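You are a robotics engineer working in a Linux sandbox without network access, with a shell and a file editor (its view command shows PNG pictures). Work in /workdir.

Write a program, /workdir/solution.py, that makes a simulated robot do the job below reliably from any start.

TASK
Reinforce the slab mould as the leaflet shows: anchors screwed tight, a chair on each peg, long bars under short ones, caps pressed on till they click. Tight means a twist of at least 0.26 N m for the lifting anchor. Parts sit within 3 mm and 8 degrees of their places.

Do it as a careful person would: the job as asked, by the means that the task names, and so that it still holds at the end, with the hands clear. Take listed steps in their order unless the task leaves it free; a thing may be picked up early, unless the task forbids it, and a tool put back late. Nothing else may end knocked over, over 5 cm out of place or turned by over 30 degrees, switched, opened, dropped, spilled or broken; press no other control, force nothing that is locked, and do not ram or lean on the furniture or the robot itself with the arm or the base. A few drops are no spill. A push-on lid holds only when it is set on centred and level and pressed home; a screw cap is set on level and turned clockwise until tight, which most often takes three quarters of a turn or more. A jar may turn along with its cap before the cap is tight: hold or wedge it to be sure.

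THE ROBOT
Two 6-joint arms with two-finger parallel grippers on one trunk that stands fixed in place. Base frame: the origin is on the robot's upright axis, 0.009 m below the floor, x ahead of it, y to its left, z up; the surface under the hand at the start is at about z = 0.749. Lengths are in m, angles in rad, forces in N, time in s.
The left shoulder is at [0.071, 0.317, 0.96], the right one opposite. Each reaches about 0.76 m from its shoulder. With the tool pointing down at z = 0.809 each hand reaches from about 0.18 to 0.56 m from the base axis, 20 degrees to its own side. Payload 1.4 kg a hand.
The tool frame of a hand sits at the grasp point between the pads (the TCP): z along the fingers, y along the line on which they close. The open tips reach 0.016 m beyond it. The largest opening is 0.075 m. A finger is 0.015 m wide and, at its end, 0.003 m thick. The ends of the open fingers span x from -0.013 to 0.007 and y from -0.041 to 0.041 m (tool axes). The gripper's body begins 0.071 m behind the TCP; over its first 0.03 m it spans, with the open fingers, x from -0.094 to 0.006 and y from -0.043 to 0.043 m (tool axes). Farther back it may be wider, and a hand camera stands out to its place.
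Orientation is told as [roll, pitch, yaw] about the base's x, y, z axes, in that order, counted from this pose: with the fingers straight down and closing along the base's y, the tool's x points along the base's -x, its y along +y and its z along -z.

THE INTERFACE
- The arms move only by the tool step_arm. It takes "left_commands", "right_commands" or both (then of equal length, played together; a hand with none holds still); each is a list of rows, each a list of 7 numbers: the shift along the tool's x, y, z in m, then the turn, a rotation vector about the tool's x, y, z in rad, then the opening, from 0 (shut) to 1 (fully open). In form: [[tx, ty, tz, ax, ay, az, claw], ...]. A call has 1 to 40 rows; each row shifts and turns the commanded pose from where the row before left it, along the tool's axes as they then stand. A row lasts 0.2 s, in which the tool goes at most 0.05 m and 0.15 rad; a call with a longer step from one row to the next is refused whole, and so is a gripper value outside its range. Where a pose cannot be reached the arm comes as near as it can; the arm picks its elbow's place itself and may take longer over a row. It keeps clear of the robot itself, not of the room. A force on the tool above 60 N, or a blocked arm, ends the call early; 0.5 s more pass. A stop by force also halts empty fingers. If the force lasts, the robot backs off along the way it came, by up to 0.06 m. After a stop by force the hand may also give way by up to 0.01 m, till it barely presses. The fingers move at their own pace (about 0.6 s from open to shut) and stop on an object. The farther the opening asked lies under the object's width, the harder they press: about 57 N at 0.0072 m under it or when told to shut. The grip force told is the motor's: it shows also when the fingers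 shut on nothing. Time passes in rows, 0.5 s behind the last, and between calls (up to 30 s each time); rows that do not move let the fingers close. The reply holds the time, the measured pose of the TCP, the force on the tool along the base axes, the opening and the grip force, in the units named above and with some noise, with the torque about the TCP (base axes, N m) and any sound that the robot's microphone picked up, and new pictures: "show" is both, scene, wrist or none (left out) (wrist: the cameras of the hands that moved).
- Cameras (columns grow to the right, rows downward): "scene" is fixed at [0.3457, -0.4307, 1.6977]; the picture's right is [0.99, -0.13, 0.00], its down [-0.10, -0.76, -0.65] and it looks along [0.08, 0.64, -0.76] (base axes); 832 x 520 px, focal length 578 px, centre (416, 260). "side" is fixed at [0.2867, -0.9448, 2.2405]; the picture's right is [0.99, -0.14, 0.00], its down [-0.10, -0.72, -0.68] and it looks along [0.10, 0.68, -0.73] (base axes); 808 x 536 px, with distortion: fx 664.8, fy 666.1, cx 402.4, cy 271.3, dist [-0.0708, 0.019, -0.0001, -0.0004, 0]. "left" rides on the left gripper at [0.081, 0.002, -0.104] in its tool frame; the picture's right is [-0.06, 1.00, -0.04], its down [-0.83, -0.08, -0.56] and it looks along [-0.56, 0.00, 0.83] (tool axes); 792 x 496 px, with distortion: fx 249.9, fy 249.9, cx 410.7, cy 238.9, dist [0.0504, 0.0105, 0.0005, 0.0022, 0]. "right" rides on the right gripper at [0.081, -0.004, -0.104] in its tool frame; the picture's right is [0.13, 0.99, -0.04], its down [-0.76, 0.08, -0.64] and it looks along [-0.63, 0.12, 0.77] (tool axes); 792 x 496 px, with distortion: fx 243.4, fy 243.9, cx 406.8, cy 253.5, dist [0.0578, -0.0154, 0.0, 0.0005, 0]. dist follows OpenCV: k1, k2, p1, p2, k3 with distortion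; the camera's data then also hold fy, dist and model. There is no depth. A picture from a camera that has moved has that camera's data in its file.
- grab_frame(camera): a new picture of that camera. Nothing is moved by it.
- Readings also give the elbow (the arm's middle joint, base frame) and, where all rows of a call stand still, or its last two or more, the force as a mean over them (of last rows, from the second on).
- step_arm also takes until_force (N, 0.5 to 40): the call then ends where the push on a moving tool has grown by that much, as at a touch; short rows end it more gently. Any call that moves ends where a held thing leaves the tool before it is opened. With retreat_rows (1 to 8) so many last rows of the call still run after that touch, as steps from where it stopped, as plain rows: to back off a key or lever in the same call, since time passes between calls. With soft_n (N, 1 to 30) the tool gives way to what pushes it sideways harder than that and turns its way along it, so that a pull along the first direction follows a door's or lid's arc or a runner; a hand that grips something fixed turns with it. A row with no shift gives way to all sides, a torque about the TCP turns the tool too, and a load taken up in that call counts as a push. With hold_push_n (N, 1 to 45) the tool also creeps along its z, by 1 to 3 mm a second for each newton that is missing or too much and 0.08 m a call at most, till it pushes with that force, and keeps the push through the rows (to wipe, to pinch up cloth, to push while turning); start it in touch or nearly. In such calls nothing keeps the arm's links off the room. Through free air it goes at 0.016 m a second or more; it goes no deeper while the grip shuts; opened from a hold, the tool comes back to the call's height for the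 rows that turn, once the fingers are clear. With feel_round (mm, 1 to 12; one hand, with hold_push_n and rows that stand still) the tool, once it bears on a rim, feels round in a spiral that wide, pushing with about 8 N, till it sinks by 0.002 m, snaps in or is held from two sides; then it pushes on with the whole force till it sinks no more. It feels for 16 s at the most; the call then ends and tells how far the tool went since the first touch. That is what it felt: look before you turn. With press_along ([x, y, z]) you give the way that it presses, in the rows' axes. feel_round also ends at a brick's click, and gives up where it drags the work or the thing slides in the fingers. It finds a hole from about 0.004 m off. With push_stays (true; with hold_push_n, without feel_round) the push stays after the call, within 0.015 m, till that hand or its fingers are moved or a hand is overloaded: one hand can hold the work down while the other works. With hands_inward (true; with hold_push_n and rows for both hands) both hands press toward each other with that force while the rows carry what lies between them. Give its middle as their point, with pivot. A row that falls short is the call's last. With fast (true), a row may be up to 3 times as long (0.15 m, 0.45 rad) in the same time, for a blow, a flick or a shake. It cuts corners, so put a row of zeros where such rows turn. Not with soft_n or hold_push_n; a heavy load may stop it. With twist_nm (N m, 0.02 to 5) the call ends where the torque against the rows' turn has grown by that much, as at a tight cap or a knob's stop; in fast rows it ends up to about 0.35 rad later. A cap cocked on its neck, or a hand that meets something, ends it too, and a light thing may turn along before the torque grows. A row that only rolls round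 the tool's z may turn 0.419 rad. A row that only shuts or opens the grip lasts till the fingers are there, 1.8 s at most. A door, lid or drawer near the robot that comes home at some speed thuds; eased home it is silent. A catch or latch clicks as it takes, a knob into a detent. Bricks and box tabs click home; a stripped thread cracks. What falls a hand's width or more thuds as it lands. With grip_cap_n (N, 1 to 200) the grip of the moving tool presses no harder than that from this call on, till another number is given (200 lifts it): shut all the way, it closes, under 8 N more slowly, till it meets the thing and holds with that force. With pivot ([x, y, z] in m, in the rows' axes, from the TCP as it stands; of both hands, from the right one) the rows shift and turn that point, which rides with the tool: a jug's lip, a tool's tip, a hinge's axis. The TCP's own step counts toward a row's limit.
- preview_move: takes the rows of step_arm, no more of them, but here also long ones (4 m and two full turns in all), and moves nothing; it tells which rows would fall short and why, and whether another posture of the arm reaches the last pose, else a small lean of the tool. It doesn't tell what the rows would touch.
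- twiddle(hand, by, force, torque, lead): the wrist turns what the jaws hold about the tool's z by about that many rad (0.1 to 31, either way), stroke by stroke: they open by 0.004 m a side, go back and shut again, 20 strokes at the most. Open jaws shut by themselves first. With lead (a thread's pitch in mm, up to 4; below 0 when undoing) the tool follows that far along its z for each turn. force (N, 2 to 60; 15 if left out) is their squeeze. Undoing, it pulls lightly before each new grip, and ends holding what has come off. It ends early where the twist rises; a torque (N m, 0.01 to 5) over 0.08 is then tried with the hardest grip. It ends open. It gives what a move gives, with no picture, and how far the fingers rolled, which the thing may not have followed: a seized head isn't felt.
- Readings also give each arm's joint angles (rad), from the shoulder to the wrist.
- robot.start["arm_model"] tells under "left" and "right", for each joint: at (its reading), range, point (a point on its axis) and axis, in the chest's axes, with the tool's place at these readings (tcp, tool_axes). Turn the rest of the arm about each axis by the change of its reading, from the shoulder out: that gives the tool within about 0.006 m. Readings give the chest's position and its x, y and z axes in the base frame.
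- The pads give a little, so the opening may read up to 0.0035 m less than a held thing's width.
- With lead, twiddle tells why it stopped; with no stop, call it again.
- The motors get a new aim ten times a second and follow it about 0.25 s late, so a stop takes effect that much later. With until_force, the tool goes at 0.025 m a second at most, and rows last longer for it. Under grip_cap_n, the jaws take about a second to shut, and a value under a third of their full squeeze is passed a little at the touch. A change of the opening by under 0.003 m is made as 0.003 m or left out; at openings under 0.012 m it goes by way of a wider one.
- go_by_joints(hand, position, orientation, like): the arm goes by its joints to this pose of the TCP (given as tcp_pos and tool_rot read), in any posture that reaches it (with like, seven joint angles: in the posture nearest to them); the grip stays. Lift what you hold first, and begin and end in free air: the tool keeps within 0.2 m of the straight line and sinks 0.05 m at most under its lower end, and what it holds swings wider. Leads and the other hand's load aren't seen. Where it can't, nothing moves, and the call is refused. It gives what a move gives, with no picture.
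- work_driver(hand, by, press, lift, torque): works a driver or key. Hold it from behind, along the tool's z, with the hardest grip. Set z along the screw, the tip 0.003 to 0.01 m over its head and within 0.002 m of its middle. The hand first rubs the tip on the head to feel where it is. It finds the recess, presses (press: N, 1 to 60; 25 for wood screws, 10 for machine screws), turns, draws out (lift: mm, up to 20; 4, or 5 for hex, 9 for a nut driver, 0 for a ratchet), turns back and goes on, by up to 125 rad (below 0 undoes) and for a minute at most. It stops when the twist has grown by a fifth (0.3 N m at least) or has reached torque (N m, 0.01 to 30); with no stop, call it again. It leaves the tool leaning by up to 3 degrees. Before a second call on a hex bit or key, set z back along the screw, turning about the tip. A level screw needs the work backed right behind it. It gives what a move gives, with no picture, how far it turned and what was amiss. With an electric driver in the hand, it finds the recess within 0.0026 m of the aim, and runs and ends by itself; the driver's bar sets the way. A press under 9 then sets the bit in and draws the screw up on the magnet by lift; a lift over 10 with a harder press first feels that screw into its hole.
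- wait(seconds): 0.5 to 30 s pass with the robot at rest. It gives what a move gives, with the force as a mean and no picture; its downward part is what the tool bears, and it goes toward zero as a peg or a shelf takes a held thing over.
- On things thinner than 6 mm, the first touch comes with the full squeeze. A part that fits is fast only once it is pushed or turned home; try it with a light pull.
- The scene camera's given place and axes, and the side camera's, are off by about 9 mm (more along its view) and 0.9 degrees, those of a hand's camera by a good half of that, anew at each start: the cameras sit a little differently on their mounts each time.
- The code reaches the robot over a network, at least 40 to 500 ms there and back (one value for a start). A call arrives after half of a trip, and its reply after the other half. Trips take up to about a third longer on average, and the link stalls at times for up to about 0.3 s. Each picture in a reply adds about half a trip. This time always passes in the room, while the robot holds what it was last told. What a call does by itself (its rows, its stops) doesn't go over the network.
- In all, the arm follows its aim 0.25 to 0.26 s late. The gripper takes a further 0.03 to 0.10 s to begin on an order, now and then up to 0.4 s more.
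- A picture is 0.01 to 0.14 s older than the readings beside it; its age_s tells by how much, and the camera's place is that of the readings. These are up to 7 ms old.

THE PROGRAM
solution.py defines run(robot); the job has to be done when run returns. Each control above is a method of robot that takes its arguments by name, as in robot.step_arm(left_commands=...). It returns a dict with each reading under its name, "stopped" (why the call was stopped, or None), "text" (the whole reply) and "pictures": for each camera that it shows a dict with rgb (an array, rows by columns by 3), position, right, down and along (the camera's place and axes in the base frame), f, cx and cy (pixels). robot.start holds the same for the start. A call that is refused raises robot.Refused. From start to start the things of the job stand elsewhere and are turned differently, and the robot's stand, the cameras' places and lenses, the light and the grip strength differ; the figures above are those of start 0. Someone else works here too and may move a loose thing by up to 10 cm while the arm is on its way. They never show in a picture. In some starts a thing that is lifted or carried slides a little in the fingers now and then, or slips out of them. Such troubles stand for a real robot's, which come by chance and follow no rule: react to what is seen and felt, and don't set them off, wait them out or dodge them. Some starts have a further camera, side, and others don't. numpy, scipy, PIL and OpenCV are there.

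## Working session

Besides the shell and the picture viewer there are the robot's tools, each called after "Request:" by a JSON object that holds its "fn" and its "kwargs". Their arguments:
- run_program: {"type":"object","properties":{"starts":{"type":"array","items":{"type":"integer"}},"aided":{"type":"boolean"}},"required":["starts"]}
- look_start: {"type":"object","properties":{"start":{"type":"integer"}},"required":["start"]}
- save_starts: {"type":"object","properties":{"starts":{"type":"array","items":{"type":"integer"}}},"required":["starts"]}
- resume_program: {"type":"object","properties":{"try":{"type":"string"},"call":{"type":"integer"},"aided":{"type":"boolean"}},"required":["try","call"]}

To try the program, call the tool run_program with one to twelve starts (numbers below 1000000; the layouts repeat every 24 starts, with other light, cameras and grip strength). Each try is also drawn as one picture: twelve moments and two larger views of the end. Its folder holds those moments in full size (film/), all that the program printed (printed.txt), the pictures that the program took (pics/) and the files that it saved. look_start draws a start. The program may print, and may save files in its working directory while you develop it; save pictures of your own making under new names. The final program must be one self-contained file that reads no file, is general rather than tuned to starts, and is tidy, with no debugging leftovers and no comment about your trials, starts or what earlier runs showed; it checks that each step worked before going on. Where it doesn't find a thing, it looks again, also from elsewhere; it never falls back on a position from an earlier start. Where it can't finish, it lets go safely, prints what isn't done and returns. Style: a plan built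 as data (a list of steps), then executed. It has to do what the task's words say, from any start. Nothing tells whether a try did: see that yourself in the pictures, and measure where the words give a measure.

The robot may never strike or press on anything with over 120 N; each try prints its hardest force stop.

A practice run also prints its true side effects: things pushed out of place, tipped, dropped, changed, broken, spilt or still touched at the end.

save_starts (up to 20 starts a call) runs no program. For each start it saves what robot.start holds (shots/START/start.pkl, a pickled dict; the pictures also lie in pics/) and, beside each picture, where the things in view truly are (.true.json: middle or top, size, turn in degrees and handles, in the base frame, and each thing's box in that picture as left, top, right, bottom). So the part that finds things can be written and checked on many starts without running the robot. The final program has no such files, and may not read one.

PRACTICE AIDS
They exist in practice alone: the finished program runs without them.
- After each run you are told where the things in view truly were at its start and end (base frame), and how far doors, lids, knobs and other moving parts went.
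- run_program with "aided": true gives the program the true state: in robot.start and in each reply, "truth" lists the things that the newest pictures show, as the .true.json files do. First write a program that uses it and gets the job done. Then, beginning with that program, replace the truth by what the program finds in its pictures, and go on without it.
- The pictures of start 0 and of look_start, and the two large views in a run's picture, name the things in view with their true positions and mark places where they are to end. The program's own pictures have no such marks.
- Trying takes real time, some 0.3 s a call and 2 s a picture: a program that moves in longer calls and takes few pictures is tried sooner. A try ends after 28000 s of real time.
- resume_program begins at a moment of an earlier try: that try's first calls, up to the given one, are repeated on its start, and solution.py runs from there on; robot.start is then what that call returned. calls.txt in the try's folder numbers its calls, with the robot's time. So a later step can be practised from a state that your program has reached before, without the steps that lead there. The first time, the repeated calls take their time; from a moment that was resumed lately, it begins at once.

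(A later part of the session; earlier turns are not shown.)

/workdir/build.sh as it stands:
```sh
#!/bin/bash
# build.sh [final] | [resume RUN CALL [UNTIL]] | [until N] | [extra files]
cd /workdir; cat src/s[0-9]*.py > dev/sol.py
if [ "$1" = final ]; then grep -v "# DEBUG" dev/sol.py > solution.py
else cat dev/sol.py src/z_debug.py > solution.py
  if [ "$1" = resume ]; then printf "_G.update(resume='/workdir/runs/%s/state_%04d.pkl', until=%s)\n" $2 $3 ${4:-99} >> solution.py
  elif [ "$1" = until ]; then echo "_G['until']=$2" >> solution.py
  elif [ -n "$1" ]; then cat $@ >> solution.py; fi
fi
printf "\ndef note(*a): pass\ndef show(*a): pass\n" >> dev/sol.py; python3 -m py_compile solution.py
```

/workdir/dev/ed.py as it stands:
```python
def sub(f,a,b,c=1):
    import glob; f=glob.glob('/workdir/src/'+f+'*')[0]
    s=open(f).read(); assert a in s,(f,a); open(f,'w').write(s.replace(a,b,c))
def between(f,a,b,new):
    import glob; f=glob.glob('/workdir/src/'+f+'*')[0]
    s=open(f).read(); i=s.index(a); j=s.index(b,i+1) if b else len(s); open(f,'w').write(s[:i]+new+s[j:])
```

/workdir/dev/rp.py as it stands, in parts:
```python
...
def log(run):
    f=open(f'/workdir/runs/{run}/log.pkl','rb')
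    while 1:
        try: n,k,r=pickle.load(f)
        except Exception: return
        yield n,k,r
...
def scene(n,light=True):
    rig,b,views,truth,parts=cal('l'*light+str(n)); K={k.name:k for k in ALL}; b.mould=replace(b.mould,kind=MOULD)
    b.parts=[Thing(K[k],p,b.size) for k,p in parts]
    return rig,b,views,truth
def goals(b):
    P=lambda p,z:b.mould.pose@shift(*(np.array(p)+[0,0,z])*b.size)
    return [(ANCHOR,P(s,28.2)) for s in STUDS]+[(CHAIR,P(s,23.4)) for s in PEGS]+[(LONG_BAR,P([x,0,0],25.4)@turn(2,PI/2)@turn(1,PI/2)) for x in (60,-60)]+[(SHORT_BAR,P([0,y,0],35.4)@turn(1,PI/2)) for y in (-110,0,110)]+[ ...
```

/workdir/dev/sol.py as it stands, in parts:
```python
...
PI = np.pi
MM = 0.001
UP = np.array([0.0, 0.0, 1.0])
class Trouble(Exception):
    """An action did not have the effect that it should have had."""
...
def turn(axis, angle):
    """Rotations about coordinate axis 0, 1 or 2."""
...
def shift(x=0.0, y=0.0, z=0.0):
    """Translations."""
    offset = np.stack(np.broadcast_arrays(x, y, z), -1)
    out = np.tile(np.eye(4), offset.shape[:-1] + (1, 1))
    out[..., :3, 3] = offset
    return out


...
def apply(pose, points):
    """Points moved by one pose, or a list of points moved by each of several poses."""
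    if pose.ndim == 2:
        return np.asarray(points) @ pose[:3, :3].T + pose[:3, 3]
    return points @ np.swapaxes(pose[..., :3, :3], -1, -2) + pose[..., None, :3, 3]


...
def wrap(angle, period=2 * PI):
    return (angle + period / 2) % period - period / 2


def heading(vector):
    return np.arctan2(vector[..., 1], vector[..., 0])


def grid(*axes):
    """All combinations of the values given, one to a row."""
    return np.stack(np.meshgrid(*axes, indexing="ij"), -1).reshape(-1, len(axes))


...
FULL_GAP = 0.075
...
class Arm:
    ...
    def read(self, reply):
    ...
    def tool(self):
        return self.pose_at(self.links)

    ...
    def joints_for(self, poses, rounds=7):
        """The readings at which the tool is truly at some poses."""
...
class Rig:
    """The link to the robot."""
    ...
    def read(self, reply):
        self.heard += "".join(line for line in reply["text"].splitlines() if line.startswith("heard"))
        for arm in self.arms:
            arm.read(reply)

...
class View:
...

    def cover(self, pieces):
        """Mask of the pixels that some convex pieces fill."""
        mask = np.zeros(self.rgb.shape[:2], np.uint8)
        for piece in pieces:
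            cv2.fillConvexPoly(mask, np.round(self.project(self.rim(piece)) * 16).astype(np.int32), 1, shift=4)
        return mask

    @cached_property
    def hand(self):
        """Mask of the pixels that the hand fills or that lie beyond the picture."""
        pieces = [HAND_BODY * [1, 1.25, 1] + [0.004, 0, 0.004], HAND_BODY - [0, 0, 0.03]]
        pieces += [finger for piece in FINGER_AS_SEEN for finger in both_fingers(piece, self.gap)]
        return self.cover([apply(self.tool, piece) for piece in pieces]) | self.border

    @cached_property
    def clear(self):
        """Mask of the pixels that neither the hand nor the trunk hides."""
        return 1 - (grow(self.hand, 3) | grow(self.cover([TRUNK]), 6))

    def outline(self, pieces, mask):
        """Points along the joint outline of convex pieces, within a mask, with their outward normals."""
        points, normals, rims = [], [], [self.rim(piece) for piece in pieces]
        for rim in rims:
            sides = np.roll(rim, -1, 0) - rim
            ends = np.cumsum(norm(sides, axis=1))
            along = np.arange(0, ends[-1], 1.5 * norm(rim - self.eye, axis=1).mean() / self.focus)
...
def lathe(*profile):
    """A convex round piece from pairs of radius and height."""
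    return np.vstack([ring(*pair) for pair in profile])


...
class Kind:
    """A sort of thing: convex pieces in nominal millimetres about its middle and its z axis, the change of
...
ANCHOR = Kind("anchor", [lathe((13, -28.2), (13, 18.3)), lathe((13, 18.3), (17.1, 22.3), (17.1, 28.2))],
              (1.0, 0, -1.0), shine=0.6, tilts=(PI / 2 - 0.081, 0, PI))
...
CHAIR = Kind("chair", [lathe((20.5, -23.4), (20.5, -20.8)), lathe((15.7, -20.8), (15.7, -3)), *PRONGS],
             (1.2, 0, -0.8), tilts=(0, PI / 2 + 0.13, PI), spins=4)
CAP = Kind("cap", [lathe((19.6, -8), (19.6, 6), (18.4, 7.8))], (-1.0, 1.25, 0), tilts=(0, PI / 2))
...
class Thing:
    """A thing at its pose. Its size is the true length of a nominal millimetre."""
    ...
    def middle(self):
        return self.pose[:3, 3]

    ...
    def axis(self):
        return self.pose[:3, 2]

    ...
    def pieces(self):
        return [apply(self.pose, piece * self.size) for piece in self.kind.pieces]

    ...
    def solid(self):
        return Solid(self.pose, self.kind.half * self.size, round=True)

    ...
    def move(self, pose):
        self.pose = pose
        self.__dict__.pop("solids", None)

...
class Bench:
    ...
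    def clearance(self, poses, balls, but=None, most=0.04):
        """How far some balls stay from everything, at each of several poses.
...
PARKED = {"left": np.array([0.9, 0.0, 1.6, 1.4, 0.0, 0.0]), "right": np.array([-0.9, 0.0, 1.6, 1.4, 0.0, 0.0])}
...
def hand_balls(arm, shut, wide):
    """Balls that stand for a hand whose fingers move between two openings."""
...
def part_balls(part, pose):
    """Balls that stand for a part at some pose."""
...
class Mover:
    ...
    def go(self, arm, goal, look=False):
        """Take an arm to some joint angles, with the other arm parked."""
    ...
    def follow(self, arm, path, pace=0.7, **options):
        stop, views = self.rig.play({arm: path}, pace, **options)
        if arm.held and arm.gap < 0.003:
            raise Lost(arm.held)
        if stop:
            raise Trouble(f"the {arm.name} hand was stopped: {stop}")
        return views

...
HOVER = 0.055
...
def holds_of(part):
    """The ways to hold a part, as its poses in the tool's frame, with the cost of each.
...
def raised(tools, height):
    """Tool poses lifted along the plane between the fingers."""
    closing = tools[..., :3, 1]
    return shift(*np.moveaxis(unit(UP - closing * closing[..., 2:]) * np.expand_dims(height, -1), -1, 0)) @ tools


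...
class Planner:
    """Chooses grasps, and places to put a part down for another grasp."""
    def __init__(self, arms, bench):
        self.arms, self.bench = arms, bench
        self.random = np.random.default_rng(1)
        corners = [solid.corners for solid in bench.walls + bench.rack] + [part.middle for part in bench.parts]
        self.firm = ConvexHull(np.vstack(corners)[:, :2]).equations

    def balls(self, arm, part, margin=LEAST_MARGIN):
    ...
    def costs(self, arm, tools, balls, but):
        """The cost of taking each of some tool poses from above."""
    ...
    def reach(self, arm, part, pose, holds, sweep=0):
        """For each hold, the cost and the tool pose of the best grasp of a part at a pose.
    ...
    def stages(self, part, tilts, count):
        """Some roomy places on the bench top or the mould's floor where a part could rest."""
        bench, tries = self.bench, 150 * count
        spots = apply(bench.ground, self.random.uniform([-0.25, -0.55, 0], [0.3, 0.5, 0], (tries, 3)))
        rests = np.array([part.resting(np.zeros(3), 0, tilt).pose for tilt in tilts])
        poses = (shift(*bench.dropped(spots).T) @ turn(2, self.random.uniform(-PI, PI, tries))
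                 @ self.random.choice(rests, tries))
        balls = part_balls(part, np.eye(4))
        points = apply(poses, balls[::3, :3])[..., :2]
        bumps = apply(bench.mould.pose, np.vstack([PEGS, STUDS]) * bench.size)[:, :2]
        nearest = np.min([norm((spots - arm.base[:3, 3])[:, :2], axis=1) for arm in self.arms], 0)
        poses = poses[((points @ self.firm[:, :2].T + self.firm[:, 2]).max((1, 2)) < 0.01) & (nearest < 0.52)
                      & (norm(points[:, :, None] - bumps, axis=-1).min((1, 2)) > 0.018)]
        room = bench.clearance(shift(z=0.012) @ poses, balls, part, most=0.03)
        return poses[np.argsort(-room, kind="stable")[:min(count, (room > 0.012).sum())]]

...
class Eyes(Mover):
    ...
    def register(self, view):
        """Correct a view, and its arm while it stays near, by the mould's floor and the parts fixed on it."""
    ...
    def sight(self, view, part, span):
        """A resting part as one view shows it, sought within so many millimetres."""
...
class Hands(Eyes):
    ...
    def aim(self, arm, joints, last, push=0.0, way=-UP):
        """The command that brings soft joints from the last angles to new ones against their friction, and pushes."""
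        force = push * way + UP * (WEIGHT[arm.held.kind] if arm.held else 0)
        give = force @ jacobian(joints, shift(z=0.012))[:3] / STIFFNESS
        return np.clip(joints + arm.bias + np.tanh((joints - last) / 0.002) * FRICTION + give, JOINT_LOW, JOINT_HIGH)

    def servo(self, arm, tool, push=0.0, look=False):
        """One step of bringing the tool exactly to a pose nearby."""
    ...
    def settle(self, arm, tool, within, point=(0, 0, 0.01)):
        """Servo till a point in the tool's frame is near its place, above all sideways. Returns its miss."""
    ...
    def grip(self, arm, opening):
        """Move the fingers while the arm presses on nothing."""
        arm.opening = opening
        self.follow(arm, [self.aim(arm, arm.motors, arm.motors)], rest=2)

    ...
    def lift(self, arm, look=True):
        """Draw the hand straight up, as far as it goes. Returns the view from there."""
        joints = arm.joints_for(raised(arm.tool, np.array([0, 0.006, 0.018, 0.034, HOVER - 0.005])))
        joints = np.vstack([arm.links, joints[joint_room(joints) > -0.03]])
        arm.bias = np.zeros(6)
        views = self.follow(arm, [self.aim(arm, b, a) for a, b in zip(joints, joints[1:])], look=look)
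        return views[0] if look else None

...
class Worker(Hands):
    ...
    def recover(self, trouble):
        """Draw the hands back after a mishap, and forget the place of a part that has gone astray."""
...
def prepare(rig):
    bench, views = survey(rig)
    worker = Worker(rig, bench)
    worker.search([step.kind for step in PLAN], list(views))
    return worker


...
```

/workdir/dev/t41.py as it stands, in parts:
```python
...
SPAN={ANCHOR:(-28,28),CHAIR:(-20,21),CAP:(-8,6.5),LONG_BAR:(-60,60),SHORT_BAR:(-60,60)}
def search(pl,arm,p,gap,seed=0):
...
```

```bash
cd /workdir/dev && cat > x_drag.py <<'E'

def _run(robot):
    rig = Rig(robot); w = prepare(rig); b = w.bench; pl = w.planner
    def truth(p):
        r = robot.step_arm(**{w.rig.arms[0].name + '_commands': [[0] * 6 + [w.rig.arms[0].opening / FULL_GAP]], w.rig.arms[1].name + '_commands': [[0] * 6 + [w.rig.arms[1].opening / FULL_GAP]]}, show='both')
        T = [t for t in r['truth'] if p.kind.name in t['name'].split()[-1]]
        t = min(T, key=lambda t: norm(t['centre'] - p.middle)); return np.array(t['centre']), t.get('tilt'), t.get('yaw')
    def drag(p, mode, tilt0, push):
        best = (np.inf,)
        for a in (np.arange(8) * PI / 4 if p.kind is not ANCHOR else heading(p.axis) + np.array([0, PI]) + (mode == 'across') * PI / 2) + (heading(p.pose[:3, 0]) if p.kind is CHAIR else 0):
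            d = np.array([np.cos(a), np.sin(a), 0]); L = 0.06
            if mode == 'prong' and abs(wrap(a - heading(p.pose[:3, 0]), PI / 2)) < .5: continue
            if b.clearance(shift(*(np.linspace(0.01, L + .02, 8)[:, None] * d + .004 * UP).T) @ p.pose, part_balls(p, np.eye(4)), p).min() < .004: continue
            if ((p.middle + d * L)[:2] @ pl.firm[:, :2].T + pl.firm[:, 2]).max() > .02: continue
            top = p.middle + {'top': UP * 7.8, 'prong': UP * 23.4 - d * 12.5, 'hook': UP * 12, 'behind': UP * 15 - d * 26, 'along': UP * 13, 'across': UP * 13}[mode] * p.size
            az, tilt, roll = grid(np.arange(-4, 5) / 4, np.arange(0.05, 0.9, 0.1), np.arange(-4, 5) / 2.2).T
            for arm in rig.arms:
                R = turn(2, heading(top - arm.base[:3, 3]) + az) @ turn(1, PI - tilt) @ turn(2, roll)
                tips = apply(R, grid([-6, 6.7], [-2.6, 2.6], [16]) * MM); wt = np.exp(-tips[..., 2] / .0005 + tips[..., 2].min(1, keepdims=True) / .0005); tip = (tips * wt[..., None]).sum(1) / wt.sum(1)[:, None]
                T = shift(*(top - tip).T) @ R; B = hand_balls(arm, 0, 0)
                c = pl.costs(arm, T, B, p) + pl.costs(arm, shift(*d * L) @ T, B, p) + 8 * np.abs(tilt - tilt0)
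                if c.min() < best[0]: best = (c.min(), arm, T[c.argmin()], d, tilt[c.argmin()], roll[c.argmin()])
        if best[0] == np.inf: return False
        _, arm, T, d, tilt, roll = best; arm.opening = 0.05
        view = w.register(w.go(arm, arm.joints_for(raised(T, HOVER)), look=True)[0]); s = w.sight(view, p, 8)
        if s.match > .5: T = shift(*s.middle - p.middle) @ T; p.move(s.pose)
        t0 = truth(p); w.grip(arm, 0)
        for h in (.035, .02, .01, .004): w.servo(arm, raised(T, h))
        w.settle(arm, raised(T, .002 * (push > 0)), .0015)
        if push: w.servo(arm, T, push=push)
        z0 = arm.tool[2, 3] - T[2, 3]
        J = arm.joints_for(shift(*(np.linspace(0, L, 7)[:, None] * d).T) @ T)
        w.follow(arm, [w.aim(arm, q, l, push, .5 * d - UP) for l, q in zip(J, J[1:])], pace=.2); e = (arm.tool - T)[:3, 3]; f = arm.force
        w.servo(arm, shift(z=.006) @ arm.tool); w.lift(arm, look=False); p.move(shift(*d * L) @ p.pose); w.go(arm, PARKED[arm.name]); t1 = truth(p); m = t1[0] - t0[0]; n = np.cross(UP, d)
        print(p.kind.name, mode, 'tilt %.1f roll %.1f push %d z0 %.0f | tool %.0f %.0f %.0f part %.0f %.0f %.0f' % (tilt, roll, push, z0 * 1e3, *np.array([e @ d, e @ n, e[2], m @ d, m @ n, m[2]]) * 1e3), t0[1:], t1[1:]); p.move(shift(*m - d * L) @ p.pose)
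        return True
    for kind, tests in ((CAP, [('top', .15, 3), ('top', .5, 3), ('top', .8, 3), ('top', .3, 1.5)]), (CHAIR, [('prong', .3, 2), ('hook', .2, 0), ('behind', .3, 0), ('prong', .5, 2)]), (ANCHOR, [('along', .3, 5), ('across', .3, 3)])):
        P = sorted([p for p in b.parts if p.kind is kind], key=lambda p: min(norm(p.middle - a.base[:3, 3]) for a in rig.arms))
        for t in tests:
            try:
                while P and not drag(P.pop(0), *t): pass
            except Trouble as e: print(kind.name, t, e); w.recover(Trouble())
E
cd ..; ./build.sh dev/x_drag.py
```

```text
(no output)
```

Request:
{"fn": "run_program", "kwargs": {"starts": [281,270,280], "aided": true}}

```text
start 281: the program ran to its end; ended at 247 s after 52 calls; force stops 0; side effects: none; picture: runs/034_start281/film.png
truly, at the start (base frame, m): bar chair middle [0.371, -0.25, 0.756], turned 129.0 degrees; bar chair middle [0.642, -0.12, 0.756], turned 144.0 degrees; bar chair middle [0.339, -0.135, 0.756], turned -177.0 degrees; bar chair middle [0.425, -0.431, 0.756], turned 27.0 degrees; bar chair middle [0.674, -0.325, 0.756], turned 154.0 degrees; bar chair middle [0.258, -0.071, 0.756], turned 61.0 degrees; short ribbed bar middle [0.603, 0.49, 0.754], turned -104.0 degrees; short ribbed bar middle [0.594, 0.453, 0.754], turned -104.0 degrees; short ribbed bar middle [0.584, 0.414, 0.754], turned -104.0 degrees; long ribbed bar middle [0.575, 0.376, 0.754], turned -104.0 degrees; long ribbed bar middle [0.565, 0.337, 0.754], turned -104.0 degrees; chair cap middle [0.319, 0.016, 0.741], turned -49.0 degrees; chair cap middle [0.422, -0.129, 0.741], turned 121.0 degrees; chair cap middle [0.473, -0.291, 0.741], turned 42.0 degrees; chair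 cap middle [0.599, -0.222, 0.741], turned -20.0 degrees; chair cap middle [0.564, -0.411, 0.741], turned -19.0 degrees
truly, at the end (base frame, m): bar chair middle [0.371, -0.25, 0.756], turned 129.0 degrees; bar chair middle [0.642, -0.12, 0.756], turned 144.0 degrees; bar chair middle [0.339, -0.135, 0.756], turned -177.0 degrees; bar chair middle [0.425, -0.431, 0.756], turned 27.0 degrees; bar chair middle [0.674, -0.325, 0.756], turned 154.0 degrees; bar chair middle [0.258, -0.071, 0.756], turned 61.0 degrees; short ribbed bar middle [0.603, 0.49, 0.754], turned -104.0 degrees; short ribbed bar middle [0.594, 0.453, 0.754], turned -104.0 degrees; short ribbed bar middle [0.584, 0.414, 0.754], turned -104.0 degrees; long ribbed bar middle [0.575, 0.376, 0.754], turned -104.0 degrees; long ribbed bar middle [0.565, 0.337, 0.754], turned -104.0 degrees; chair cap middle [0.319, 0.016, 0.741], turned -49.0 degrees; chair cap middle [0.422, -0.129, 0.741], turned 121.0 degrees; chair cap middle [0.473, -0.291, 0.741], turned 42.0 degrees; chair cap middle [0.599, -0.222, 0.741], turned -20.0 degrees; chair cap middle [0.564, -0.411, 0.741], turned -19.0 degrees

start 270: the program ran to its end; ended at 277 s after 57 calls; force stops 0; side effects: none; picture: runs/034_start270/film.png
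truly, at the start (base frame, m): bar chair middle [0.359, -0.312, 0.757], turned 60.0 degrees; bar chair middle [0.615, -0.14, 0.757], turned 65.0 degrees; bar chair middle [0.425, -0.363, 0.757], turned 71.0 degrees; bar chair middle [0.692, -0.142, 0.757], turned -22.0 degrees; bar chair middle [0.379, -0.205, 0.757], turned 130.0 degrees; bar chair middle [0.542, -0.258, 0.757], turned 10.0 degrees; short ribbed bar middle [0.484, 0.566, 0.754], turned -95.0 degrees; short ribbed bar middle [0.481, 0.528, 0.754], turned -95.0 degrees; short ribbed bar middle [0.478, 0.489, 0.754], turned -95.0 degrees; long ribbed bar middle [0.474, 0.45, 0.754], turned -95.0 degrees; long ribbed bar middle [0.471, 0.41, 0.754], turned -95.0 degrees; chair cap middle [0.495, -0.09, 0.742], turned 93.0 degrees; chair cap middle [0.311, -0.034, 0.742], turned 176.0 degrees; chair cap middle [0.434, -0.115, 0.742], turned 11.0 degrees; chair cap middle [0.364, -0.077, 0.742], turned -125.0 degrees; chair cap middle [0.272, 0.272, 0.742], turned 133.0 degrees
truly, at the end (base frame, m): bar chair middle [0.359, -0.312, 0.757], turned 60.0 degrees; bar chair middle [0.615, -0.14, 0.757], turned 65.0 degrees; bar chair middle [0.425, -0.363, 0.757], turned 71.0 degrees; bar chair middle [0.692, -0.142, 0.757], turned -22.0 degrees; bar chair middle [0.379, -0.205, 0.757], turned 130.0 degrees; bar chair middle [0.542, -0.258, 0.757], turned 10.0 degrees; short ribbed bar middle [0.484, 0.566, 0.754], turned -95.0 degrees; short ribbed bar middle [0.481, 0.528, 0.754], turned -95.0 degrees; short ribbed bar middle [0.478, 0.489, 0.754], turned -95.0 degrees; long ribbed bar middle [0.474, 0.45, 0.754], turned -95.0 degrees; long ribbed bar middle [0.471, 0.41, 0.754], turned -95.0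 degrees; chair cap middle [0.495, -0.09, 0.742], turned 93.0 degrees; chair cap middle [0.311, -0.034, 0.742], turned 176.0 degrees; chair cap middle [0.434, -0.115, 0.742], turned 11.0 degrees; chair cap middle [0.364, -0.077, 0.742], turned -125.0 degrees; chair cap middle [0.272, 0.272, 0.742], turned 133.0 degrees
CRASH ValueError('min() iterable argument is empty')

start 280: the program ran to its end; ended at 229 s after 52 calls; force stops 0; side effects: none; picture: runs/034_start280/film.png
truly, at the start (base frame, m): bar chair middle [0.321, -0.107, 0.77], turned -174.0 degrees; bar chair middle [0.422, -0.271, 0.77], turned -104.0 degrees; bar chair middle [0.573, -0.186, 0.77], turned -77.0 degrees; bar chair middle [0.354, -0.048, 0.77], turned -74.0 degrees; bar chair middle [0.592, -0.005, 0.77], turned 124.0 degrees; bar chair middle [0.28, -0.054, 0.77], turned -161.0 degrees; short ribbed bar middle [0.319, 0.602, 0.767], turned -78.0 degrees; short ribbed bar middle [0.328, 0.561, 0.767], turned -78.0 degrees; short ribbed bar middle [0.337, 0.521, 0.767], turned -78.0 degrees; long ribbed bar middle [0.345, 0.48, 0.767], turned -78.0 degrees; long ribbed bar middle [0.354, 0.44, 0.767], turned -78.0 degrees; chair cap middle [0.539, -0.306, 0.754], turned -172.0 degrees; chair cap middle [0.723, -0.065, 0.754], turned -46.0 degrees; chair cap middle [0.603, -0.134, 0.754], turned -98.0 degrees; chair cap middle [0.585, 0.199, 0.754], turned -77.0 degrees; chair cap middle [0.529, -0.098, 0.754], turned -83.0 degrees
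truly, at the end (base frame, m): bar chair middle [0.321, -0.107, 0.77], turned -174.0 degrees; bar chair middle [0.422, -0.271, 0.77], turned -104.0 degrees; bar chair middle [0.573, -0.186, 0.77], turned -77.0 degrees; bar chair middle [0.354, -0.048, 0.77], turned -74.0 degrees; bar chair middle [0.592, -0.005, 0.77], turned 124.0 degrees; bar chair middle [0.28, -0.054, 0.77], turned -161.0 degrees; short ribbed bar middle [0.319, 0.602, 0.767], turned -78.0 degrees; short ribbed bar middle [0.328, 0.561, 0.767], turned -78.0 degrees; short ribbed bar middle [0.337, 0.521, 0.767], turned -78.0 degrees; long ribbed bar middle [0.345, 0.48, 0.767], turned -78.0 degrees; long ribbed bar middle [0.354, 0.44, 0.767], turned -78.0 degrees; chair cap middle [0.539, -0.306, 0.754], turned -172.0 degrees; chair cap middle [0.723, -0.065, 0.754], turned -46.0 degrees; chair cap middle [0.603, -0.134, 0.754], turned -98.0 degrees; chair cap middle [0.585, 0.199, 0.754], turned -77.0 degrees; chair cap middle [0.529, -0.098, 0.754], turned -83.0 degrees
```

```bash
cd /workdir; for r in 281 270 280; do echo $r; cat runs/034_start$r/notes.txt | cut -c1-200 | tail -8; cat runs/034_start$r/printed.txt; done; cd dev; python3 - <<'E'
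from rp import *
for n,k,r in log('034_start270'): last=r
print(last['truth'], list(last['pictures']))
E
```

```text
281
52 search [] [('anchor', 0.43), ('anchor', 0.26), ('chair', 0.24)]
270
53 search [] [('anchor', 0.3), ('anchor', 0.26), ('anchor', 0.19)]
56 register 0.98 67 [-0.212 0.78 -0.107 0.247 -0.02 -0.084]
56 sight anchor 0.86 151 [-0.023 -0.974 -0.075 -0 0 1.2]
57 CRASH [('drag', 1994), ('truth', 1974)] ValueError('min() iterable argument is empty')
CRASH ValueError('min() iterable argument is empty')
280
52 search [] [('anchor', 0.25), ('anchor', 0.24), ('chair', 0.23)]
[{'name': 'bar chair', 'centre': [0.359, -0.312, 0.757], 'size': [0.04, 0.04, 0.045], 'yaw': 60.0, 'tilt': 0, 'foot_top_z': [0.734, 0.779]}, {'name': 'bar chair', 'centre': [0.615, -0.14, 0.757], 'size': [0.04, 0.04, 0.045], 'yaw': 65.0, 'tilt': 0, 'foot_top_z': [0.734, 0.779]}, {'name': 'bar chair', 'centre': [0.425, -0.363, 0.757], 'size': [0.04, 0.04, 0.045], 'yaw': 71.0, 'tilt': 0, 'foot_top_z': [0.734, 0.779]}, {'name': 'bar chair', 'centre': [0.692, -0.142, 0.757], 'size': [0.04, 0.04, 0.045], 'yaw': -22.0, 'tilt': 0, 'foot_top_z': [0.734, 0.779]}, {'name': 'bar chair', 'centre': [0.379, -0.205, 0.757], 'size': [0.04, 0.04, 0.045], 'yaw': 130.0, 'tilt': 0, 'foot_top_z': [0.734, 0.779]}, {'name': 'bar chair', 'centre': [0.542, -0.258, 0.757], 'size': [0.04, 0.04, 0.045], 'yaw': 10.0, 'tilt': 0, 'foot_top_z': [0.734, 0.779]}, {'name': 'short ribbed bar', 'centre': [0.484, 0.566, 0.754], 'size': [0.01, 0.01, 0.204], 'yaw': -95.0, 'tilt': 90, 'foot_top_z': [0.748, 0.76]}, {'name': 'short ribbed bar', 'centre': [0.481, 0.528, 0.754], 'size': [0.01, 0.01, 0.204], 'yaw': -95.0, 'tilt': 90, 'foot_top_z': [0.748, 0.76]}, {'name': 'short ribbed bar', 'centre': [0.478, 0.489, 0.754], 'size': [0.01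, 0.01, 0.204], 'yaw': -95.0, 'tilt': 90, 'foot_top_z': [0.748, 0.76]}, {'name': 'long ribbed bar', 'centre': [0.474, 0.45, 0.754], 'size': [0.01, 0.01, 0.301], 'yaw': -95.0, 'tilt': 90, 'foot_top_z': [0.748, 0.76]}, {'name': 'long ribbed bar', 'centre': [0.471, 0.41, 0.754], 'size': [0.01, 0.01, 0.301], 'yaw': -95.0, 'tilt': 90, 'foot_top_z': [0.748, 0.76]}, {'name': 'chair cap', 'centre': [0.495, -0.09, 0.742], 'size': [0.038, 0.038, 0.016], 'yaw': 93.0, 'tilt': 0, 'foot_top_z': [0.734, 0.75]}, {'name': 'chair cap', 'centre': [0.311, -0.034, 0.742], 'size': [0.038, 0.038, 0.016], 'yaw': 176.0, 'tilt': 0, 'foot_top_z': [0.734, 0.75]}, {'name': 'chair cap', 'centre': [0.434, -0.115, 0.742], 'size': [0.038, 0.038, 0.016], 'yaw': 11.0, 'tilt': 0, 'foot_top_z': [0.734, 0.75]}, {'name': 'chair cap', 'centre': [0.364, -0.077, 0.742], 'size': [0.038, 0.038, 0.016], 'yaw': -125.0, 'tilt': 0, 'foot_top_z': [0.734, 0.75]}, {'name': 'chair cap', 'centre': [0.272, 0.272, 0.742], 'size': [0.038, 0.038, 0.016], 'yaw': 133.0, 'tilt': 0, 'foot_top_z': [0.734, 0.75]}] ['scene', 'right', 'left']
```

```bash
cd /workdir/dev; python3 - <<'E'
from rp import *
rig,b,views,truth=scene(257); pl=Planner(rig.arms,b)
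for p in b.parts:
    if p.kind is CAP:
        d=np.array([1,0,0]);L=.06
        print(b.clearance(shift(*(np.linspace(0.01, L + .02, 8)[:, None] * d + .004 * UP).T) @ p.pose, part_balls(p, np.eye(4)), p).min(), ((p.middle + d * L)[:2] @ pl.firm[:, :2].T + pl.firm[:, 2]).max())
        top=p.middle+UP*.0078
        az, tilt, roll = grid(np.arange(-4, 5) / 4, np.arange(0.05, 0.9, 0.1), np.arange(-4, 5) / 2.2).T
        for arm in rig.arms:
                R = turn(2, heading(top - arm.base[:3, 3]) + az) @ turn(1, PI - tilt) @ turn(2, roll)
                tips = apply(R, grid([-6, 6.7], [-2.6, 2.6], [16]) * MM); wt = np.exp(-tips[..., 2] / .0005 + tips[..., 2].min(1, keepdims=True) / .0005); tip = (tips * wt[..., None]).sum(1) / wt.sum(1)[:, None]
                T = shift(*(top - tip).T) @ R; B = hand_balls(arm, 0, 0)
                print(pl.costs(arm, T, B, p).min(),pl.costs(arm, shift(*d * L) @ T, B, p).min())
E
```

```text
0.011999919340766718 0.037046492746726334
inf inf
0.08246510694245383 0.18071347717678785
0.012000054042237696 -0.0165035988905764
inf inf
0.13367397477223192 0.25163937419052446
-0.0013675492682944396 -0.11389202542931043
1.1149782952039398 inf
0.06274968752604046 0.06274968752604046
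0.009580464699829854 -0.19483540914220732
0.20927806606609134 0.45548610767640757
0.0719253879782772 0.08977005668457703
0.007632689184590547 -0.1002354744246291
0.14716902166398646 0.2184910842204683
0.06274968752604046 0.06274968752604046
-0.050764518679623616 -0.07809942460866437
0.24497664910901093 inf
0.11531406367868308 inf
```

```bash
cd /workdir/dev; python3 - <<'E'
from ed import *
sub('s8a','''        corners = [solid.corners for solid in bench.walls + bench.rack] + [part.middle for part in bench.parts]
        self.firm = ConvexHull(np.vstack(corners)[:, :2]).equations
''','''
    @cached_property
    def limits(self):
        """The lines round all that lay on the bench at first, within which there surely is a top."""
        bench = self.bench
        corners = [solid.corners for solid in bench.walls + bench.rack] + [part.middle for part in bench.parts]
        return ConvexHull(np.vstack(corners)[:, :2]).equations

    def beyond(self, points):
        return (points[..., :2] @ self.limits[:, :2].T + self.limits[:, 2]).max(-1)
''')
sub('s8a',"((points @ self.firm[:, :2].T + self.firm[:, 2]).max((1, 2)) < 0.01)","(self.beyond(points).max(1) < 0.01)")
s=open('x_drag.py').read()
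s=s.replace("((p.middle + d * L)[:2] @ pl.firm[:, :2].T + pl.firm[:, 2]).max()","pl.beyond(p.middle + d * L)")
a=s.index("    def truth"); b=s.index("    def drag")
s=s[:a]+'''    def truth(p): return p.middle.copy(), round(np.degrees(np.arccos(p.axis[2]))), round(np.degrees(heading(p.axis if p.kind is ANCHOR else p.pose[:3, 0])))
'''+s[b:]
s=s.replace("w.go(arm, PARKED[arm.name]); t1 = truth(p);","b.parts.remove(p); w.search([p.kind], [], p.middle); p = b.parts[-1]; t1 = truth(p);").replace("; p.move(shift(*m - d * L) @ p.pose)","")
open('x_drag.py','w').write(s)
E
cd ..; ./build.sh dev/x_drag.py
```

```text
(no output)
```

Request:
{"fn": "run_program", "kwargs": {"starts": [281,270,280], "aided": true}}

```text
start 281: the program ran to its end; ended at 877 s after 251 calls; force stops 0; side effects: none; picture: runs/035_start281/film.png
truly, at the start (base frame, m): bar chair middle [0.371, -0.25, 0.756], turned 129.0 degrees; bar chair middle [0.642, -0.12, 0.756], turned 144.0 degrees; bar chair middle [0.339, -0.135, 0.756], turned -177.0 degrees; bar chair middle [0.425, -0.431, 0.756], turned 27.0 degrees; bar chair middle [0.674, -0.325, 0.756], turned 154.0 degrees; bar chair middle [0.258, -0.071, 0.756], turned 61.0 degrees; short ribbed bar middle [0.603, 0.49, 0.754], turned -104.0 degrees; short ribbed bar middle [0.594, 0.453, 0.754], turned -104.0 degrees; short ribbed bar middle [0.584, 0.414, 0.754], turned -104.0 degrees; long ribbed bar middle [0.575, 0.376, 0.754], turned -104.0 degrees; long ribbed bar middle [0.565, 0.337, 0.754], turned -104.0 degrees; chair cap middle [0.319, 0.016, 0.741], turned -49.0 degrees; chair cap middle [0.422, -0.129, 0.741], turned 121.0 degrees; chair cap middle [0.473, -0.291, 0.741], turned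 42.0 degrees; chair cap middle [0.599, -0.222, 0.741], turned -20.0 degrees; chair cap middle [0.564, -0.411, 0.741], turned -19.0 degrees
truly, at the end (base frame, m): bar chair middle [0.328, -0.253, 0.756], turned 69.0 degrees; bar chair middle [0.642, -0.12, 0.756], turned 144.0 degrees; bar chair middle [0.343, -0.137, 0.756], turned -176.0 degrees; bar chair middle [0.432, -0.423, 0.756], turned 15.0 degrees; bar chair middle [0.674, -0.325, 0.756], turned 154.0 degrees; bar chair middle [0.266, -0.084, 0.756], turned 75.0 degrees; short ribbed bar middle [0.603, 0.49, 0.754], turned -104.0 degrees; short ribbed bar middle [0.594, 0.453, 0.754], turned -104.0 degrees; short ribbed bar middle [0.584, 0.414, 0.754], turned -104.0 degrees; long ribbed bar middle [0.575, 0.376, 0.754], turned -104.0 degrees; long ribbed bar middle [0.565, 0.337, 0.754], turned -104.0 degrees; chair cap middle [0.32, 0.076, 0.741], turned -50.0 degrees; chair cap middle [0.426, -0.188, 0.741], turned 121.0 degrees; chair cap middle [0.501, -0.263, 0.741], turned 45.0 degrees; chair cap middle [0.599, -0.222, 0.741], turned -20.0 degrees; chair cap middle [0.564, -0.411, 0.741], turned -19.0 degrees
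cap top tilt 0.2 roll 0.0 push 3 z0 2 | tool 64 0 2 part 59 -1 -0 (0, -15) (0, -14)
cap top tilt 0.5 roll 0.5 push 3 z0 -0 | tool 64 1 0 part 61 -0 0 (0, -10) (0, -10)
cap top tilt 0.8 roll 0.0 push 3 z0 1 | tool 64 2 1 part 58 4 -0 (0, -18) (0, -12)
cap top tilt 0.3 roll 0.0 push 1 z0 1 | tool 62 -0 2 part 40 1 -0 (0, -15) (0, -13)
chair prong tilt 0.3 roll 0.0 push 2 z0 0 | tool 62 -1 -5 part 15 2 -0 (0, -29) (0, -12)
chair hook tilt 0.2 roll 0.0 push 0 z0 0 | tool 59 -1 0 part 43 8 -0 (0, 39) (0, -21)
chair behind tilt 0.3 roll 0.0 push 0 z0 -1 | tool 59 -1 -0 part 4 -2 0 (0, 2) (0, 5)
chair prong tilt 0.5 roll 0.0 push 2 z0 1 | tool 66 5 -5 part 10 -4 -0 (0, 27) (0, 16)
anchor along tilt 0.3 roll 0.0 push 5 z0 1 | tool 62 -2 1 part 60 2 0 (85, 91) (85, 91)
anchor across tilt 0.3 roll 0.0 push 3 z0 0 | tool 81 -4 -13 part 30 -2 -0 (85, -79) (85, -89)

start 270: the program ran to its end; ended at 861 s after 252 calls; force stops 0; side effects: none; picture: runs/035_start270/film.png
truly, at the start (base frame, m): bar chair middle [0.359, -0.312, 0.757], turned 60.0 degrees; bar chair middle [0.615, -0.14, 0.757], turned 65.0 degrees; bar chair middle [0.425, -0.363, 0.757], turned 71.0 degrees; bar chair middle [0.692, -0.142, 0.757], turned -22.0 degrees; bar chair middle [0.379, -0.205, 0.757], turned 130.0 degrees; bar chair middle [0.542, -0.258, 0.757], turned 10.0 degrees; short ribbed bar middle [0.484, 0.566, 0.754], turned -95.0 degrees; short ribbed bar middle [0.481, 0.528, 0.754], turned -95.0 degrees; short ribbed bar middle [0.478, 0.489, 0.754], turned -95.0 degrees; long ribbed bar middle [0.474, 0.45, 0.754], turned -95.0 degrees; long ribbed bar middle [0.471, 0.41, 0.754], turned -95.0 degrees; chair cap middle [0.495, -0.09, 0.742], turned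 93.0 degrees; chair cap middle [0.311, -0.034, 0.742], turned 176.0 degrees; chair cap middle [0.434, -0.115, 0.742], turned 11.0 degrees; chair cap middle [0.364, -0.077, 0.742], turned -125.0 degrees; chair cap middle [0.272, 0.272, 0.742], turned 133.0 degrees
truly, at the end (base frame, m): bar chair middle [0.373, -0.308, 0.757], turned 66.0 degrees; bar chair middle [0.615, -0.14, 0.757], turned 65.0 degrees; bar chair middle [0.433, -0.357, 0.757], turned 78.0 degrees; bar chair middle [0.692, -0.142, 0.757], turned -22.0 degrees; bar chair middle [0.379, -0.205, 0.757], turned 130.0 degrees; bar chair middle [0.572, -0.226, 0.757], turned 5.0 degrees; short ribbed bar middle [0.484, 0.566, 0.754], turned -95.0 degrees; short ribbed bar middle [0.481, 0.528, 0.754], turned -95.0 degrees; short ribbed bar middle [0.478, 0.489, 0.754], turned -95.0 degrees; long ribbed bar middle [0.474, 0.45, 0.754], turned -95.0 degrees; long ribbed bar middle [0.471, 0.41, 0.754], turned -95.0 degrees; chair cap middle [0.495, -0.09, 0.742], turned 93.0 degrees; chair cap middle [0.313, -0.087, 0.742], turned 176.0 degrees; chair cap middle [0.434, -0.115, 0.742], turned 11.0 degrees; chair cap middle [0.368, -0.133, 0.742], turned -125.0 degrees; chair cap middle [0.274, 0.222, 0.742], turned 133.0 degrees
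cap top tilt 0.2 roll 0.5 push 3 z0 1 | tool 58 0 1 part 51 1 -0 (0, -3) (0, -6)
cap top tilt 0.5 roll 0.9 push 3 z0 1 | tool 59 1 1 part 53 1 -0 (0, -6) (0, -7)
cap top tilt 0.8 roll 0.0 push 3 z0 1 | tool 63 1 1 part 57 3 -0 (0, -8) (0, -5)
cap top tilt 0.3 roll 0.0 push 1 z0 1 | tool 61 -2 -3 part 24 -3 -0 (0, -8) (0, -7)
chair prong tilt 0.3 roll 0.0 push 2 z0 2 | tool 63 -3 -1 part 15 1 -0 (0, 59) (0, 68)
chair hook tilt 0.2 roll 0.0 push 0 z0 -0 | tool 58 -0 -0 part -0 0 -0 (0, 40) (0, 40)
chair behind tilt 0.3 roll 0.0 push 0 z0 -1 | tool 60 1 -0 part 8 -5 -0 (0, 71) (0, -10)
chair prong tilt 0.5 roll 0.0 push 2 z0 1 | tool 63 3 -8 part 44 -6 0 (0, 10) (0, 6)
anchor along tilt 0.3 roll 0.0 push 5 z0 2 | tool 65 4 -3 part 44 -2 -0 (85, -65) (85, -91)
anchor across tilt 0.7 roll 1.4 push 3 z0 -1 | tool 68 13 -15 part 39 4 0 (85, 2) (85, 15)

start 280: the program ran to its end; ended at 728 s after 214 calls; force stops 0; side effects: none; picture: runs/035_start280/film.png
truly, at the start (base frame, m): bar chair middle [0.321, -0.107, 0.77], turned -174.0 degrees; bar chair middle [0.422, -0.271, 0.77], turned -104.0 degrees; bar chair middle [0.573, -0.186, 0.77], turned -77.0 degrees; bar chair middle [0.354, -0.048, 0.77], turned -74.0 degrees; bar chair middle [0.592, -0.005, 0.77], turned 124.0 degrees; bar chair middle [0.28, -0.054, 0.77], turned -161.0 degrees; short ribbed bar middle [0.319, 0.602, 0.767], turned -78.0 degrees; short ribbed bar middle [0.328, 0.561, 0.767], turned -78.0 degrees; short ribbed bar middle [0.337, 0.521, 0.767], turned -78.0 degrees; long ribbed bar middle [0.345, 0.48, 0.767], turned -78.0 degrees; long ribbed bar middle [0.354, 0.44, 0.767], turned -78.0 degrees; chair cap middle [0.539, -0.306, 0.754], turned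 -172.0 degrees; chair cap middle [0.723, -0.065, 0.754], turned -46.0 degrees; chair cap middle [0.603, -0.134, 0.754], turned -98.0 degrees; chair cap middle [0.585, 0.199, 0.754], turned -77.0 degrees; chair cap middle [0.529, -0.098, 0.754], turned -83.0 degrees
truly, at the end (base frame, m): bar chair middle [0.321, -0.107, 0.77], turned -174.0 degrees; bar chair middle [0.415, -0.256, 0.77], turned -113.0 degrees; bar chair middle [0.554, -0.212, 0.77], turned -79.0 degrees; bar chair middle [0.364, -0.037, 0.77], turned -83.0 degrees; bar chair middle [0.583, -0.064, 0.77], turned 124.0 degrees; bar chair middle [0.28, -0.054, 0.77], turned -161.0 degrees; short ribbed bar middle [0.319, 0.602, 0.767], turned -78.0 degrees; short ribbed bar middle [0.328, 0.561, 0.767], turned -78.0 degrees; short ribbed bar middle [0.337, 0.521, 0.767], turned -78.0 degrees; long ribbed bar middle [0.345, 0.48, 0.767], turned -78.0 degrees; long ribbed bar middle [0.354, 0.44, 0.767], turned -78.0 degrees; chair cap middle [0.571, -0.278, 0.754], turned -171.0 degrees; chair cap middle [0.723, -0.065, 0.754], turned -46.0 degrees; chair cap middle [0.603, -0.134, 0.754], turned -98.0 degrees; chair cap middle [0.585, 0.248, 0.754], turned -76.0 degrees; chair cap middle [0.532, -0.046, 0.754], turned -83.0 degrees
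cap top tilt 0.2 roll 0.0 push 3 z0 1 | tool 62 -1 1 part 57 -0 -0 (0, 11) (0, 14)
cap top tilt 0.5 roll 0.0 push 3 z0 0 | tool 64 -2 0 part 42 -3 -0 (0, 12) (0, 10)
cap top tilt 0.8 roll 0.0 push 3 z0 -1 | tool 64 3 -0 part 53 -5 -0 (0, 12) (0, 16)
cap top tilt 0.3 roll -0.5 push 1 z0 0 | tool 54 0 1 part 48 -1 0 (0, 8) (0, 13)
chair prong tilt 0.3 roll 0.0 push 2 z0 1 | tool 65 5 -5 part 17 -0 -0 (0, 75) (0, 68)
chair hook tilt 0.2 roll 0.0 push 0 z0 -1 | tool 56 -1 2 part 14 8 -0 (0, 16) (0, 6)
chair behind tilt 0.4 roll 0.0 push 0 z0 -0 | tool 61 -1 -7 part 32 -3 -0 (0, 13) (0, 11)
chair prong tilt 0.5 roll 1.4 push 2 z0 0 | tool 60 1 0 part 60 1 -0 (0, 34) (0, 35)
```

```bash
cd /workdir/dev && cat > t42.py <<'E'
from t41 import *
PR=Kind('prong',[lathe((4.3,-3),(4.3,23.4))],(1,0,0)); SPAN[PR]=(-3,23)
BASE=Kind('base',CHAIR.pieces[:2],(1,0,0))
for n in (243,247,260,252,258):
    rig,b,views,truth=scene(n); pl=Planner(rig.arms,b); P=b.parts
    for p in P:
        if p.kind is not CHAIR: continue
        holds,own=holds_of(p); b.parts=[p]
        if min((pl.reach(a,p,p.pose,holds)[0]+own).min() for a in rig.arms)>3:
            L=apply(inv(b.ground),p.middle)/b.size
            pr=[Thing(PR,p.pose@turn(2,k*PI/2)@shift(9.3*p.size,9.3*p.size),p.size) for k in range(4)]
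            b.parts=pr+[Thing(BASE,p.pose,p.size)]+[Thing(k,g,b.size) for k,g in goals(b)[:2]]
            R=[(s,a.name[0]) for a in rig.arms for q in pr for s in [search(pl,a,q,.017)] if s]
            s,a=min(R,key=lambda s:s[0][0]) if R else (('none',),'')
            print(n,p.kind.name,L.round().astype(int)[:2],a,*s,flush=True)
E
python3 t42.py
```

```text
243 chair [-168 -121] r 2.0 room 3.0 bite 3.5 [ 0.73 -0.26  0.1  23.9   4.01  0.52] J3 1.16 gap 17
247 chair [-160  -16] l 1.1 room 4.3 bite 4.1 [ 0.8  -0.07  0.02 22.18  2.86 -0.58] J3 2.69 gap 17
260 chair [159  -4] l 24.2 room -2.8 bite 1.6 [ 0.8   0.78 -0.03 23.61  6.32 -1.05] J3 0.72 gap 17
260 chair [161 -77] r 4.4 room 2.5 bite 2.7 [ 1.19  0.67  0.38 13.7  11.38  1.3 ] J3 0.47 gap 17
252 chair [ 166 -183] r 1.1 room 3.7 bite 4.5 [-2.36  1.07  0.   18.31 -4.87  0.12] J3 1.01 gap 17
252 chair [176 -46] l 2.2 room 3.1 bite 3.9 [ 0.11  0.78 -0.16 24.76 -0.43  1.79] J3 0.79 gap 17
258 chair [ 330 -376] r 2.7 room 2.6 bite 3.7 [-1.67  1.05 -0.16 22.38 -2.4   2.12] J3 0.62 gap 17
258 chair [ 191 -136] r 2.4 room 3.0 bite 3.2 [ 1.75  0.86  0.09 24.14 -1.35 -1.84] J3 0.72 gap 17
```

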